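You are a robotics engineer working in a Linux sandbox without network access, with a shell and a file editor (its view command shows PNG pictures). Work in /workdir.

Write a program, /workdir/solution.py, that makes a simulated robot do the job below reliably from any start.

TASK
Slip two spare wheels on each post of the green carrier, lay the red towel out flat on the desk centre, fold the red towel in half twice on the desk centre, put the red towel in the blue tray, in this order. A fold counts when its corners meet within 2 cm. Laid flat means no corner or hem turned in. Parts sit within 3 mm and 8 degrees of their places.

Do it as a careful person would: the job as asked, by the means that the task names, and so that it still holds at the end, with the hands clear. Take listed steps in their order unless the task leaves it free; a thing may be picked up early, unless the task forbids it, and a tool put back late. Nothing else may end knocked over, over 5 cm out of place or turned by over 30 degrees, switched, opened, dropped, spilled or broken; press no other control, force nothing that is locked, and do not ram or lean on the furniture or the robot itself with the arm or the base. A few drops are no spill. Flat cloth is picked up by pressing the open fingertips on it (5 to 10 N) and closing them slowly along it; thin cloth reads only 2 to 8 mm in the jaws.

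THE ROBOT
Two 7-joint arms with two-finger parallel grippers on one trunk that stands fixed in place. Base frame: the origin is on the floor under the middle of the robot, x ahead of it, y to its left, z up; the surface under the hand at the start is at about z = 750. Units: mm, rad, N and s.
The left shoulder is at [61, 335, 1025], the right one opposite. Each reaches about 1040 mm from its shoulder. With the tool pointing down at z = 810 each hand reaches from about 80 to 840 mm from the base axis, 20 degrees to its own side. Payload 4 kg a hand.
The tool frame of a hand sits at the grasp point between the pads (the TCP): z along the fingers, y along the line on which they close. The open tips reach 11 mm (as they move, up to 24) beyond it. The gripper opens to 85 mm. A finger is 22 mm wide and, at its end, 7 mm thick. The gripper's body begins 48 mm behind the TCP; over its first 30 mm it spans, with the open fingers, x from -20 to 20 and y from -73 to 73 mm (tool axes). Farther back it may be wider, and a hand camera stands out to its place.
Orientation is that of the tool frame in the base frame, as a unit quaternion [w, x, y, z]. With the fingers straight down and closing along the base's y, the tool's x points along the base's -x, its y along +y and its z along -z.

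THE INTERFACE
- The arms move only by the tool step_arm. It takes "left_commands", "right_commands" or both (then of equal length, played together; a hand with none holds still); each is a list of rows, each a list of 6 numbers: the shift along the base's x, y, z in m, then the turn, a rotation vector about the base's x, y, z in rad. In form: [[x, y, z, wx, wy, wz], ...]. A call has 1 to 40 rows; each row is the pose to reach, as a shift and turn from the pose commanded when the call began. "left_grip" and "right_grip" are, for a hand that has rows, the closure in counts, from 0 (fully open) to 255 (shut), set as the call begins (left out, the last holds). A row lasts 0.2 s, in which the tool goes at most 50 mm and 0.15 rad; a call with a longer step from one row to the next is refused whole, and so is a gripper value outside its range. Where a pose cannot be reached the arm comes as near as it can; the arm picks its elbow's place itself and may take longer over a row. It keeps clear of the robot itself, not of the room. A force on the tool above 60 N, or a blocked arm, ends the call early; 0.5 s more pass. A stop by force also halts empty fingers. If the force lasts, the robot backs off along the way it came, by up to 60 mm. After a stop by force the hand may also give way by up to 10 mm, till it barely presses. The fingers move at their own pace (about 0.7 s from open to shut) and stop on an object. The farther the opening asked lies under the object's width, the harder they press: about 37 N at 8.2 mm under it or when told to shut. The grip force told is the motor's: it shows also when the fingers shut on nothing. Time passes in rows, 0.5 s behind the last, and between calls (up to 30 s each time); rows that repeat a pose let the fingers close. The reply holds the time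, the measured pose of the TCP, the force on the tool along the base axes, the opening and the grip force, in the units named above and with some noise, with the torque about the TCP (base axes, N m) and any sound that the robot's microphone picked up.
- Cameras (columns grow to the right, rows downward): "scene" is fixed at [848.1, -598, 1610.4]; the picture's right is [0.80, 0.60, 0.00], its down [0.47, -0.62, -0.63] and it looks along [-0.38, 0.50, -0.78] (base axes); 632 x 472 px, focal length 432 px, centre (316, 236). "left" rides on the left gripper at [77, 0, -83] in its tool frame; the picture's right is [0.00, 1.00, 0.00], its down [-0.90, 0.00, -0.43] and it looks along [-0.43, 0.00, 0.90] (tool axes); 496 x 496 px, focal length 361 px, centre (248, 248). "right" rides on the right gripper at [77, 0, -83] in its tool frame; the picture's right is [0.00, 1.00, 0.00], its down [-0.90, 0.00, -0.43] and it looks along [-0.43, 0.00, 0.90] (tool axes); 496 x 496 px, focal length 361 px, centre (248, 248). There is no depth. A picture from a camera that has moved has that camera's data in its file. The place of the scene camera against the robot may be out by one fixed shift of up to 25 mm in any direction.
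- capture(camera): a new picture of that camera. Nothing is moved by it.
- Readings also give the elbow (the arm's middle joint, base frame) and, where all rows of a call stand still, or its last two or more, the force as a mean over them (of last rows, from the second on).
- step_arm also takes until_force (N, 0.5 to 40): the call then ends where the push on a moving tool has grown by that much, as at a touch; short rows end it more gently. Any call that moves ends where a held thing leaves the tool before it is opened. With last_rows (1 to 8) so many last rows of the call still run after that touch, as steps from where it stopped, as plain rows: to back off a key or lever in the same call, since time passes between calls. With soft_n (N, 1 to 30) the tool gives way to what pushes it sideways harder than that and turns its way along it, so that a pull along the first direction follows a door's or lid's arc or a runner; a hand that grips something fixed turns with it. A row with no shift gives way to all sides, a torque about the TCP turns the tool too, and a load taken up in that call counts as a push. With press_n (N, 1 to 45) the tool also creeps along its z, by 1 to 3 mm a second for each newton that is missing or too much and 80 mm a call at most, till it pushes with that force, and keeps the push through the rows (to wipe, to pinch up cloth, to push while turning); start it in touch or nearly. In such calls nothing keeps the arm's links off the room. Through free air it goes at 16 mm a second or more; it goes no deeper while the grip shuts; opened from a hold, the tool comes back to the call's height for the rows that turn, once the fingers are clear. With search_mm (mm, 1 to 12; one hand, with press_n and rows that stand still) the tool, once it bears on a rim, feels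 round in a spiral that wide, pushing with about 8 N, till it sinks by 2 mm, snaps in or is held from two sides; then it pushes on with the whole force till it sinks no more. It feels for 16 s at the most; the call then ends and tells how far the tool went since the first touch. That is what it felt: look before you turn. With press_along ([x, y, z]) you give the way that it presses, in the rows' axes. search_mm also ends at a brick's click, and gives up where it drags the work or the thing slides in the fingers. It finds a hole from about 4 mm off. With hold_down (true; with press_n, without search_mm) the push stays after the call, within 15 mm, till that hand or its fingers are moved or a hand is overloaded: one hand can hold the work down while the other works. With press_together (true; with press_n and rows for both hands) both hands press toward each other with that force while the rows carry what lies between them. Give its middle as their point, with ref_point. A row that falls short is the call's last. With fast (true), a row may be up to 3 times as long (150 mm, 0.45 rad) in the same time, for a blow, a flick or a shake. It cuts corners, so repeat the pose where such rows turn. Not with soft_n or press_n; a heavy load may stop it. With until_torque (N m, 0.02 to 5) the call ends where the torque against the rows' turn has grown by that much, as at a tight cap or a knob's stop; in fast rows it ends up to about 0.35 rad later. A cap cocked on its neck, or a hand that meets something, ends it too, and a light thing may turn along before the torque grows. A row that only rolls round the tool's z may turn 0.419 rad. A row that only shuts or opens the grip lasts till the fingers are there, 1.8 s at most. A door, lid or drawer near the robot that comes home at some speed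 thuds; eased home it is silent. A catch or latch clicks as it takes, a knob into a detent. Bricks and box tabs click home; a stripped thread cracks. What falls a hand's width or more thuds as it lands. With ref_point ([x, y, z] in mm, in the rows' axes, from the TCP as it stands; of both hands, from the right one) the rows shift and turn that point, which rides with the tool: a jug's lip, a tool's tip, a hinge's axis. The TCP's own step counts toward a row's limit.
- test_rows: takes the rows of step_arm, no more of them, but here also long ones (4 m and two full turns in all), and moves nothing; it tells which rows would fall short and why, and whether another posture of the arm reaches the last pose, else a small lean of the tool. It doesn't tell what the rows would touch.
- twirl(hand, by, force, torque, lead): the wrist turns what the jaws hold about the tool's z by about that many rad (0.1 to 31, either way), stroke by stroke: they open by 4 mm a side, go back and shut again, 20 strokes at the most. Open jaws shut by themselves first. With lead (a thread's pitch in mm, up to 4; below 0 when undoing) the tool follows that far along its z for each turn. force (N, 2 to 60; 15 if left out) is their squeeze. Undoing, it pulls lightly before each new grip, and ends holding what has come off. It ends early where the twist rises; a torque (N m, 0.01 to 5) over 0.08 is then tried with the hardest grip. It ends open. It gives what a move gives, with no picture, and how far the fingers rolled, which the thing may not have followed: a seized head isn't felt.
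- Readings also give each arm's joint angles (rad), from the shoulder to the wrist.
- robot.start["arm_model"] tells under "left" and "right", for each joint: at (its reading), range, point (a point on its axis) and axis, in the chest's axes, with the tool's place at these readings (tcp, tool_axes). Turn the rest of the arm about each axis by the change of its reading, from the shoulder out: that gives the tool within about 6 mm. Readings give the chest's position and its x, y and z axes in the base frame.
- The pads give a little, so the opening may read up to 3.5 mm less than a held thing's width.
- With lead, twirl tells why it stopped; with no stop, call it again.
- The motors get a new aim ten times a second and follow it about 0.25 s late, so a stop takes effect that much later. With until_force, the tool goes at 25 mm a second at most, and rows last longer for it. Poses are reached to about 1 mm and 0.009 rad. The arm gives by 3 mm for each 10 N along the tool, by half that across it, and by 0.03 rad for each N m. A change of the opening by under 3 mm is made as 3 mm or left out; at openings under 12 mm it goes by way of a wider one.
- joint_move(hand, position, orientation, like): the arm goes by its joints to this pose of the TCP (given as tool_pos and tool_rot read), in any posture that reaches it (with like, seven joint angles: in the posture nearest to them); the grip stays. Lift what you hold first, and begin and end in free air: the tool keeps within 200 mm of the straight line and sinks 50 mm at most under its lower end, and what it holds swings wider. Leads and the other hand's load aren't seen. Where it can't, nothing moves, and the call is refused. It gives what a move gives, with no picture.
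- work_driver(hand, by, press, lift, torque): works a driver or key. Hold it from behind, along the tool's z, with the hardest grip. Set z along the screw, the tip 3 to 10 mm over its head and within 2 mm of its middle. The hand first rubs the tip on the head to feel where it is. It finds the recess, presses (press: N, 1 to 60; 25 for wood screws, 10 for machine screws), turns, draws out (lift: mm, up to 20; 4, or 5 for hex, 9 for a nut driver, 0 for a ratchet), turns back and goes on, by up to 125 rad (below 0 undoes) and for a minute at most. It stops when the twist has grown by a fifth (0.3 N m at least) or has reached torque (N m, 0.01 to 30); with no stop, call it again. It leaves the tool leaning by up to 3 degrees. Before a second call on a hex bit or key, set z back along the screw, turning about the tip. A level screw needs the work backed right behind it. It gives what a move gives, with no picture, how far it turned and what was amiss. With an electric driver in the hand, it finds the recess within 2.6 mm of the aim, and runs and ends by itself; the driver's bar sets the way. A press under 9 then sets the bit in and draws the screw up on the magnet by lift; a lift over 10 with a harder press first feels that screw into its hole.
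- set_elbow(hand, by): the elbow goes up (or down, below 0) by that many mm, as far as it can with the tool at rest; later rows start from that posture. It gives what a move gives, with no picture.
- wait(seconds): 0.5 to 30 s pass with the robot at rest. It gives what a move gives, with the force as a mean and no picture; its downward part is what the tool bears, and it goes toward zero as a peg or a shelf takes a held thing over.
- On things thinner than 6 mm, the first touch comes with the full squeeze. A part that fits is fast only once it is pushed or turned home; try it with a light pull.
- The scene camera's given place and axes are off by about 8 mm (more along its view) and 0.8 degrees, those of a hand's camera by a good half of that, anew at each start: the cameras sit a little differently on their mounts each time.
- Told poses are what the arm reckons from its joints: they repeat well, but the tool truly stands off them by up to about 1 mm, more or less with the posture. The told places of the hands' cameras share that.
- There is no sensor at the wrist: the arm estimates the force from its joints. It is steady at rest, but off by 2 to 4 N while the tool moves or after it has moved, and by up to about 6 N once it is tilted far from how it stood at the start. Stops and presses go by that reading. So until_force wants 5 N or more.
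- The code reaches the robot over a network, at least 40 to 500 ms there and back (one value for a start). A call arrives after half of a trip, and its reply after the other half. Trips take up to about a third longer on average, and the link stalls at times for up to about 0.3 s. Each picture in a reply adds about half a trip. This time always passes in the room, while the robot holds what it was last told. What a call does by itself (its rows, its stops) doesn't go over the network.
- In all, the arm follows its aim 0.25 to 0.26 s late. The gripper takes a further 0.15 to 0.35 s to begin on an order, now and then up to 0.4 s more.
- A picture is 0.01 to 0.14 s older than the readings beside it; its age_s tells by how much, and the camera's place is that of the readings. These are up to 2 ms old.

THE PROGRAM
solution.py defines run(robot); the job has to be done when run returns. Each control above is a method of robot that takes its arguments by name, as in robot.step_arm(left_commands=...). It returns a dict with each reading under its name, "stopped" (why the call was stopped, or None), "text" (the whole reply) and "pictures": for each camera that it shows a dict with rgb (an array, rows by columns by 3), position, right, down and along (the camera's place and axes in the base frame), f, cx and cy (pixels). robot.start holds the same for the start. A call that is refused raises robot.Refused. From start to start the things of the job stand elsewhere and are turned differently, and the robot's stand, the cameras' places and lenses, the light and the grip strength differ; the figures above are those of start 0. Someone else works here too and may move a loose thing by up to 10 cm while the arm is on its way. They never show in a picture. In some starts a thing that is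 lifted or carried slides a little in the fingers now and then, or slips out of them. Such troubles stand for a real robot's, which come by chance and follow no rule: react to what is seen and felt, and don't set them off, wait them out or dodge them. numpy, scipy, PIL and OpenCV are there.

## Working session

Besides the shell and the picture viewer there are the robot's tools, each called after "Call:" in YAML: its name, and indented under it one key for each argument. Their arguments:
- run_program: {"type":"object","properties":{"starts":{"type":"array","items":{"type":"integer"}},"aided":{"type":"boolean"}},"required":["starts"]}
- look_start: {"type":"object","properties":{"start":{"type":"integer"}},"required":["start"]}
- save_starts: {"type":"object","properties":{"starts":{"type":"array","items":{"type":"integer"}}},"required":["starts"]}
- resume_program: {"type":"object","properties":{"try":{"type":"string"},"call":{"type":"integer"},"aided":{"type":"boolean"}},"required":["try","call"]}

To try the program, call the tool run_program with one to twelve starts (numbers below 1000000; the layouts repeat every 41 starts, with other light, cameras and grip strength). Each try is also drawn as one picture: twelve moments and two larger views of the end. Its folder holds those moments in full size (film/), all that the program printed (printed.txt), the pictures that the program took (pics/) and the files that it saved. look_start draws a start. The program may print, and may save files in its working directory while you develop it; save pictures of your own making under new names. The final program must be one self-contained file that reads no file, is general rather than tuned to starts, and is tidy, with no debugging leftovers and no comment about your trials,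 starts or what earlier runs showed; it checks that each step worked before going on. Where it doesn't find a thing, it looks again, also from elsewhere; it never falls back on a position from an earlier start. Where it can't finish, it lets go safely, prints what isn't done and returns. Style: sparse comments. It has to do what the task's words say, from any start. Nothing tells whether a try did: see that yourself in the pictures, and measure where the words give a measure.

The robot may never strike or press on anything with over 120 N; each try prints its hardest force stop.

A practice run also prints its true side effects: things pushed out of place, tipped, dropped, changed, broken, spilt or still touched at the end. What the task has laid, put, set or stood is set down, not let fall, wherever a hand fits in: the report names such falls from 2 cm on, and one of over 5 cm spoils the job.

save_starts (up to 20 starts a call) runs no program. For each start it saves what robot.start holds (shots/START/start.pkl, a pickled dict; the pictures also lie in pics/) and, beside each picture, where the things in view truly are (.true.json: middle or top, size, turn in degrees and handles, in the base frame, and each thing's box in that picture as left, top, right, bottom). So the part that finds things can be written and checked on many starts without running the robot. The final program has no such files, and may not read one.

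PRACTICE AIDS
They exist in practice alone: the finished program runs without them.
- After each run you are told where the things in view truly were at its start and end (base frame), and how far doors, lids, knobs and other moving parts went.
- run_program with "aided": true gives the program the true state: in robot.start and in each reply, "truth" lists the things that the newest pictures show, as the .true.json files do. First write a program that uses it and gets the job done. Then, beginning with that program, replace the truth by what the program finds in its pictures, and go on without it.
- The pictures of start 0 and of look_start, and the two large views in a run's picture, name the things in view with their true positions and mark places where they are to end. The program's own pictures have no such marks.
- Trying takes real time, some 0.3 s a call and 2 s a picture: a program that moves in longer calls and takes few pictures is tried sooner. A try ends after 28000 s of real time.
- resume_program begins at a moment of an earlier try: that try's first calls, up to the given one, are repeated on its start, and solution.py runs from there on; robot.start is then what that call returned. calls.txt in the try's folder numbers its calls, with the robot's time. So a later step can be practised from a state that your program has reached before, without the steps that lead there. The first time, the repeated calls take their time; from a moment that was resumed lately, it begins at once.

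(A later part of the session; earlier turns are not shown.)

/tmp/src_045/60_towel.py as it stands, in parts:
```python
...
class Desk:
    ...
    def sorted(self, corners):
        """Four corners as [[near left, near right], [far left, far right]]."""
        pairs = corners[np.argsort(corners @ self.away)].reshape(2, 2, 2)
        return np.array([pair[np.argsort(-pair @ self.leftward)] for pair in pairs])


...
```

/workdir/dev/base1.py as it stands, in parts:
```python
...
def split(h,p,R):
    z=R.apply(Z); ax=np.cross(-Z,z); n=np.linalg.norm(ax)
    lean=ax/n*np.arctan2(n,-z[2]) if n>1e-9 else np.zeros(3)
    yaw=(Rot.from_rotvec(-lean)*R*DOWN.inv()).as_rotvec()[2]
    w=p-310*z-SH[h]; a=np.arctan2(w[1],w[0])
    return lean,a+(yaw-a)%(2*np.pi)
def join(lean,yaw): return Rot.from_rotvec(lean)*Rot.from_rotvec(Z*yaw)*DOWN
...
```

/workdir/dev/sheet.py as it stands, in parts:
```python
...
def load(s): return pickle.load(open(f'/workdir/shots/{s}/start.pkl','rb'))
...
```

View /tmp/a.png

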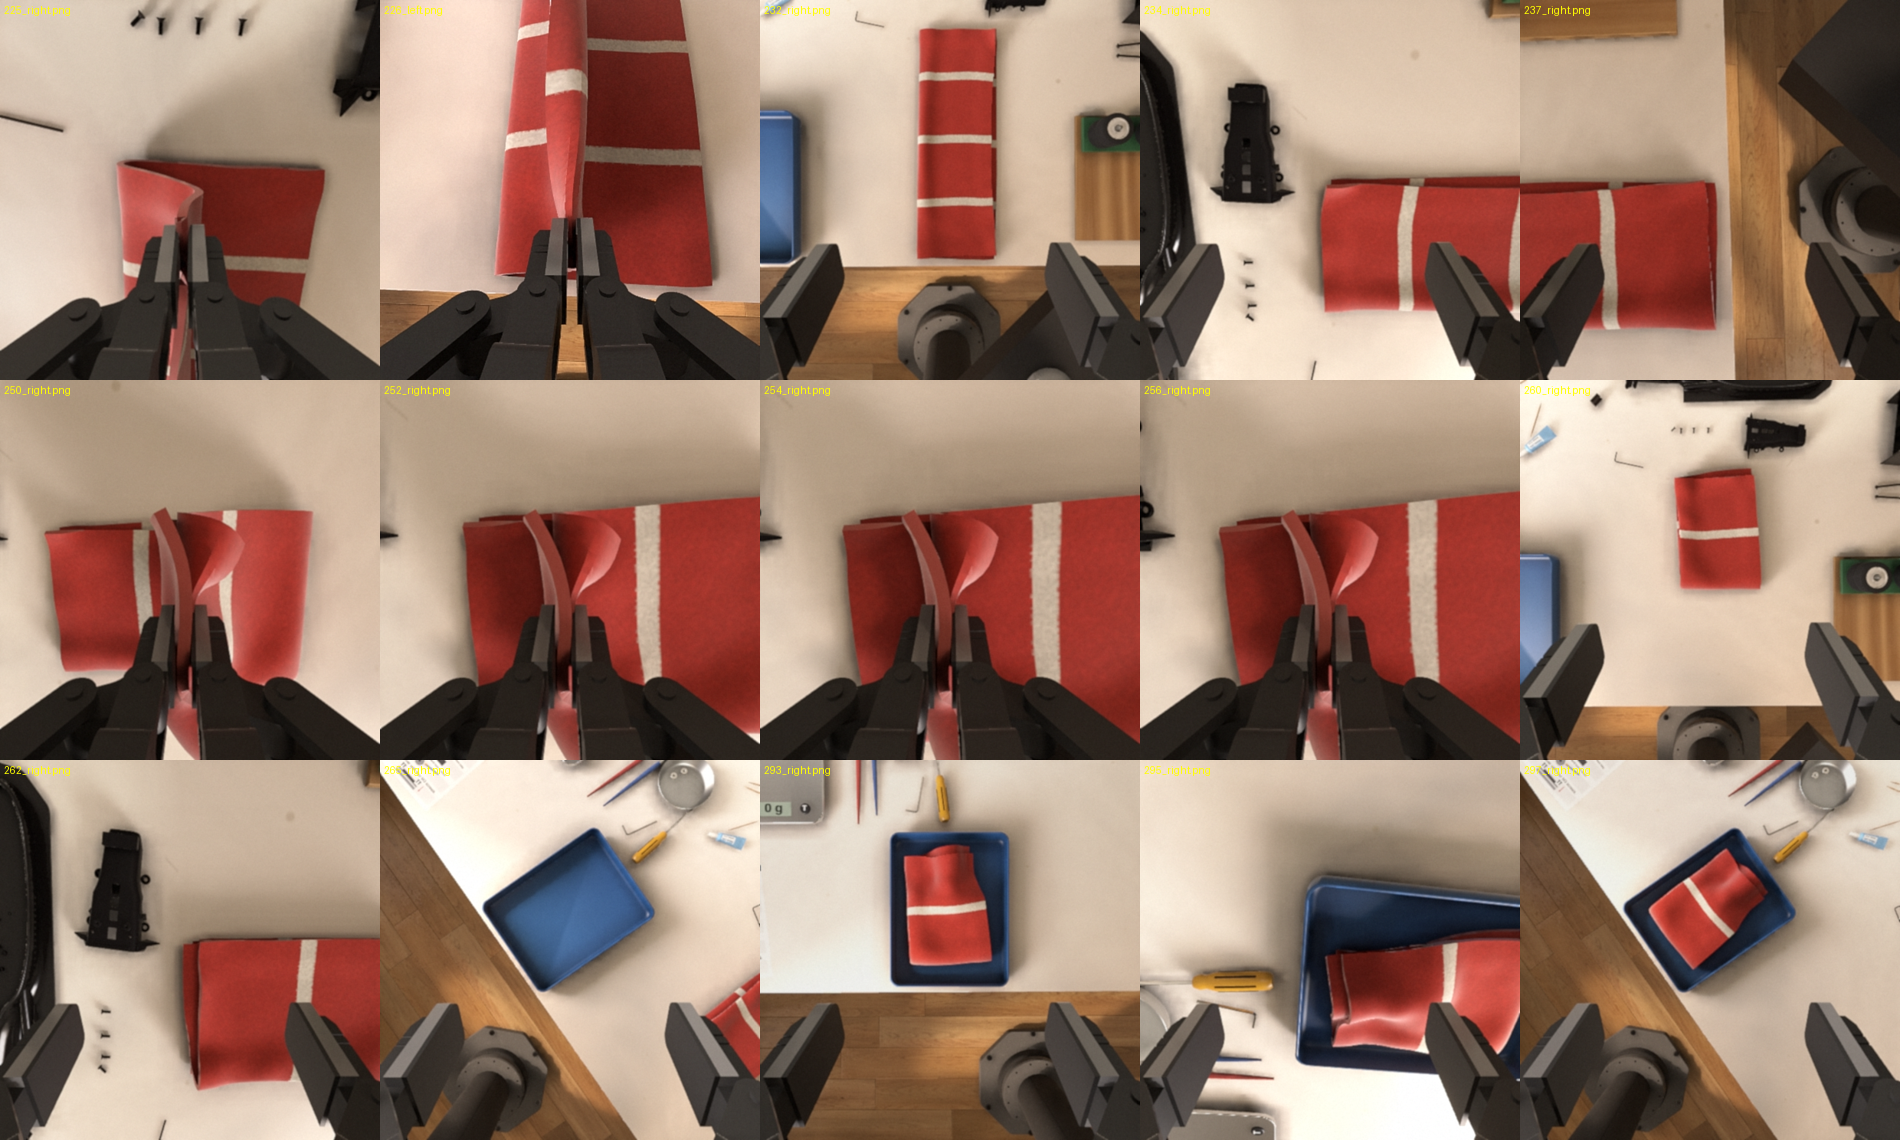

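```bash
cd /workdir; cat runs/066_start104/pics/$(ls runs/066_start104/pics | grep json | sed -n 20p); echo; cat > /tmp/cnt.py <<'EOF'
import sys,glob,json,importlib.util
import numpy as np
from PIL import Image
spec=importlib.util.spec_from_file_location('f','/workdir/solution.py'); m=importlib.util.module_from_spec(spec); spec.loader.exec_module(m)
for s in (169,190,103,104,105,106,107,109,110,111,112,113):
    F=sorted(glob.glob(f'runs/066_start{s}/pics/*.png'),key=lambda f:int(f.split('/')[-1].split('_')[0]))
    caps=[l.split() for l in open(f'runs/066_start{s}/calls.txt') if l.strip().endswith('capture')]
    seq=''
    for f in F:
        j=json.load(open(f[:-3]+'json')); 
        if 'scene' in f: continue
        z=j['position'][2]
        seq+=('L' if 'left' in f else 'r') if z<1120 else '.'
    print(s,len(F),len(caps),seq)
EOF
python /tmp/cnt.py
```

```text
{"position": [562.5, -294.8, 897.7], "right": [0.0821, -0.9966, -0.0062], "down": [-0.8949, -0.0765, 0.4396], "along": [-0.4386, -0.0305, -0.8981], "f": 360.6, "cx": 248.0, "cy": 248.0, "age_s": 0.041}
169 70 67 L..rrrrrrr.rrrrrrr.rrrrrrr.rrrr.rrrrrrr.rrrrrrr....r.LrL.rrrrrr.r..r.
190 168 165 L..rrrrrrr.rrrrrrr.rrrrrrr.rrrrrrr.rrrrrrr.............r.r.LrL.rrrrrr........r..r.r.LrL.rr.............r......r...........r....r.r.LrL.rr....................r......r.r
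103 92 89 ...rrrrrrr.rrrrrrr.rrrrrrr.rrrrrrr.rrrrrrr.........LLr.Lrrrrr.L.......L....LLr.Lrrrrr.L..L.
104 70 67 .r.rrrrrrr.rrrr.rrrrrrr.rrrrrrr.rrrrrrr.rrrrrrr......LLr.LrLLLL.L..L.
105 89 86 ...rrrrrrr.rrrrrrr.rrrrrrr.rrrrrrr.rrrrrrr............LLr.Lrrrrr.L......LLr.Lrrrrr.L..L.
106 130 127 ...rrrrrrr.rrrrrrr.rrrrrrr.rrrrrrr.rrrrrrr.....LLr.Lrrrrr.L.........LLr.Lrrrrr.L...........LLr.Lrrrrr.L..........LLr.Lrrrrr.L..L.
107 105 102 L..rrrrrrr.rrrrrrr.rrrrrrr.rrrrrrr.rrrrrrr...........LLr.LrLLLL.L......LLr.LrLLLL.......LLr.Lrrrrr.L..L.
109 136 133 ...rrrrrrr.rrrrrrr.rrrrrrr.rrrrrrr.rrrrrrr.......LLr.LrLLLL.L......LLr.Lrrrrr.L...............LLr.LrLLLL.L.............LLr.LrLLLL.L..L.
110 67 64 L..rrrrrrr.rrrrrrr.rrrrrrr.rrrrrrr.rrrrrrr........LLr.Lrrrrr.L..L.
111 66 63 L..rrrrrrr.rrrrrrr.rrrrrrr.rrrrrrr..rrrrrrr......LLr.Lrrrrr.L..L.
112 159 156 L..rrrrrrr.rrrr.rrrrrrr.rrrrrrr.rrrrrrr.rrrrrrr........LLr.Lrrrrr.......LLr.Lrrrrr.L......LLr.Lrrrrr.L.....LLr.Lrrrrr.L.....LLr.Lrrrrr.L......LLr.Lrrrrr.L..L.
113 84 81 ...rrrrrrr.rrrrrrr.rrrrrrr.rrrrrrr.rrrrrrr.......LLr.Lrrrrr.L......LLr.Lrrrrr.L..L.
```

```bash
cd /workdir; python - <<'EOF'
from PIL import Image, ImageDraw
import glob,json
rows=[]
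for s in (169,104,112):
    F=sorted(glob.glob(f'runs/066_start{s}/pics/*.png'),key=lambda f:int(f.split('/')[-1].split('_')[0]))
    F=[f for f in F if 'scene' not in f]
    seq=''.join(('L' if 'left' in f else 'r') if json.load(open(f[:-3]+'json'))['position'][2]<1120 else '.' for f in F)
    k=seq.index('.rrrr.'); rows.append(F[k:k+6]); print(s,[f.split('/')[-1] for f in rows[-1]])
    n=k-2  # captures before this picture
    L=open(f'runs/066_start{s}/calls.txt').read().splitlines()
    idx=[i for i,l in enumerate(L) if l.endswith('capture')]
    print(' | '.join(L[idx[n]:idx[n+5]+1]))
sheet=Image.new('RGB',(320*6,320*3))
for r,row in enumerate(rows):
    for k,f in enumerate(row):
        im=Image.open(f).convert('RGB').resize((320,320)); ImageDraw.Draw(im).text((4,4),f[9:].replace('/pics',''),fill=(255,255,0)); sheet.paste(im,(320*k,320*r))
sheet.save('/tmp/a.png')
EOF
```

```text
169 ['095_right.png', '097_right.png', '099_right.png', '101_right.png', '105_right.png', '107_right.png']
79 99.8 s capture | 80 101.6 s step_arm | 81 101.7 s capture | 82 102.9 s step_arm | 83 102.9 s capture | 84 104.1 s step_arm | 85 104.2 s capture | 86 105.6 s step_arm | 87 107.2 s step_arm | 88 107.3 s capture | 89 109.1 s step_arm | 90 109.2 s capture
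104 ['026_right.png', '029_right.png', '033_right.png', '036_right.png', '040_right.png', '042_right.png']
20 44.5 s capture | 21 46.8 s step_arm | 22 47.1 s capture | 23 49.1 s step_arm | 24 50.3 s step_arm | 25 51.5 s step_arm | 26 51.8 s capture | 27 53.5 s step_arm | 28 53.8 s capture | 29 55.6 s step_arm | 30 57.2 s step_arm | 31 57.5 s capture | 32 59.7 s step_arm | 33 60.0 s capture
112 ['025_right.png', '027_right.png', '030_right.png', '032_right.png', '035_right.png', '038_right.png']
20 39.7 s capture | 21 41.8 s step_arm | 22 41.9 s capture | 23 43.6 s step_arm | 24 43.7 s capture | 25 45.0 s step_arm | 26 45.1 s capture | 27 46.6 s step_arm | 28 48.0 s step_arm | 29 48.1 s capture | 30 50.0 s step_arm | 31 50.1 s capture
```

View /tmp/a.png

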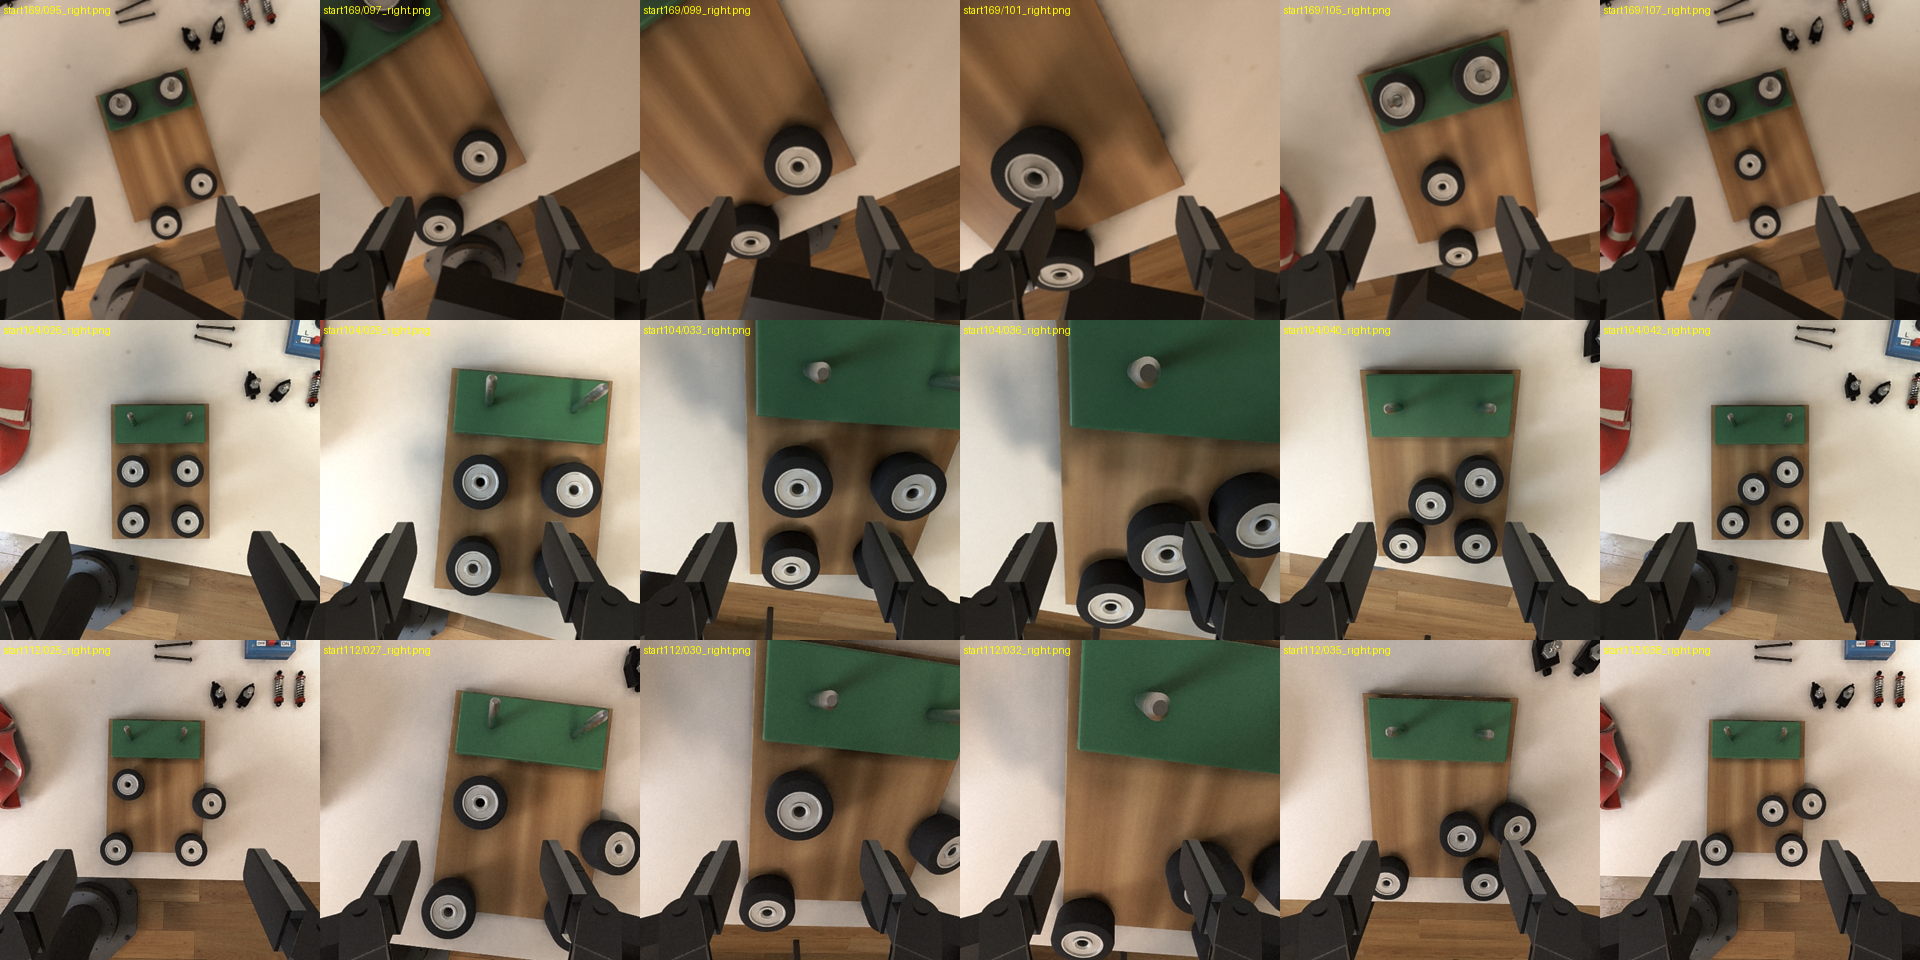

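```bash
cd /workdir; cmp solution.py runs/066_start113/solution.py && echo identical; grep -nE "truth|open\(|LOG|np\.load|imread|imwrite" solution.py; grep -n "print(" solution.py; grep -nE "^\s+#" solution.py; wc -l solution.py
```

```text
identical
1556:        print(f"Not done: {'; '.join(left)} ({reason})")
1423:            # The upper layer lies a little aside, since the second fold gives it the shorter way.
1478:        # Coming down from the side lays the hanging corners outward.
1558 solution.py
```

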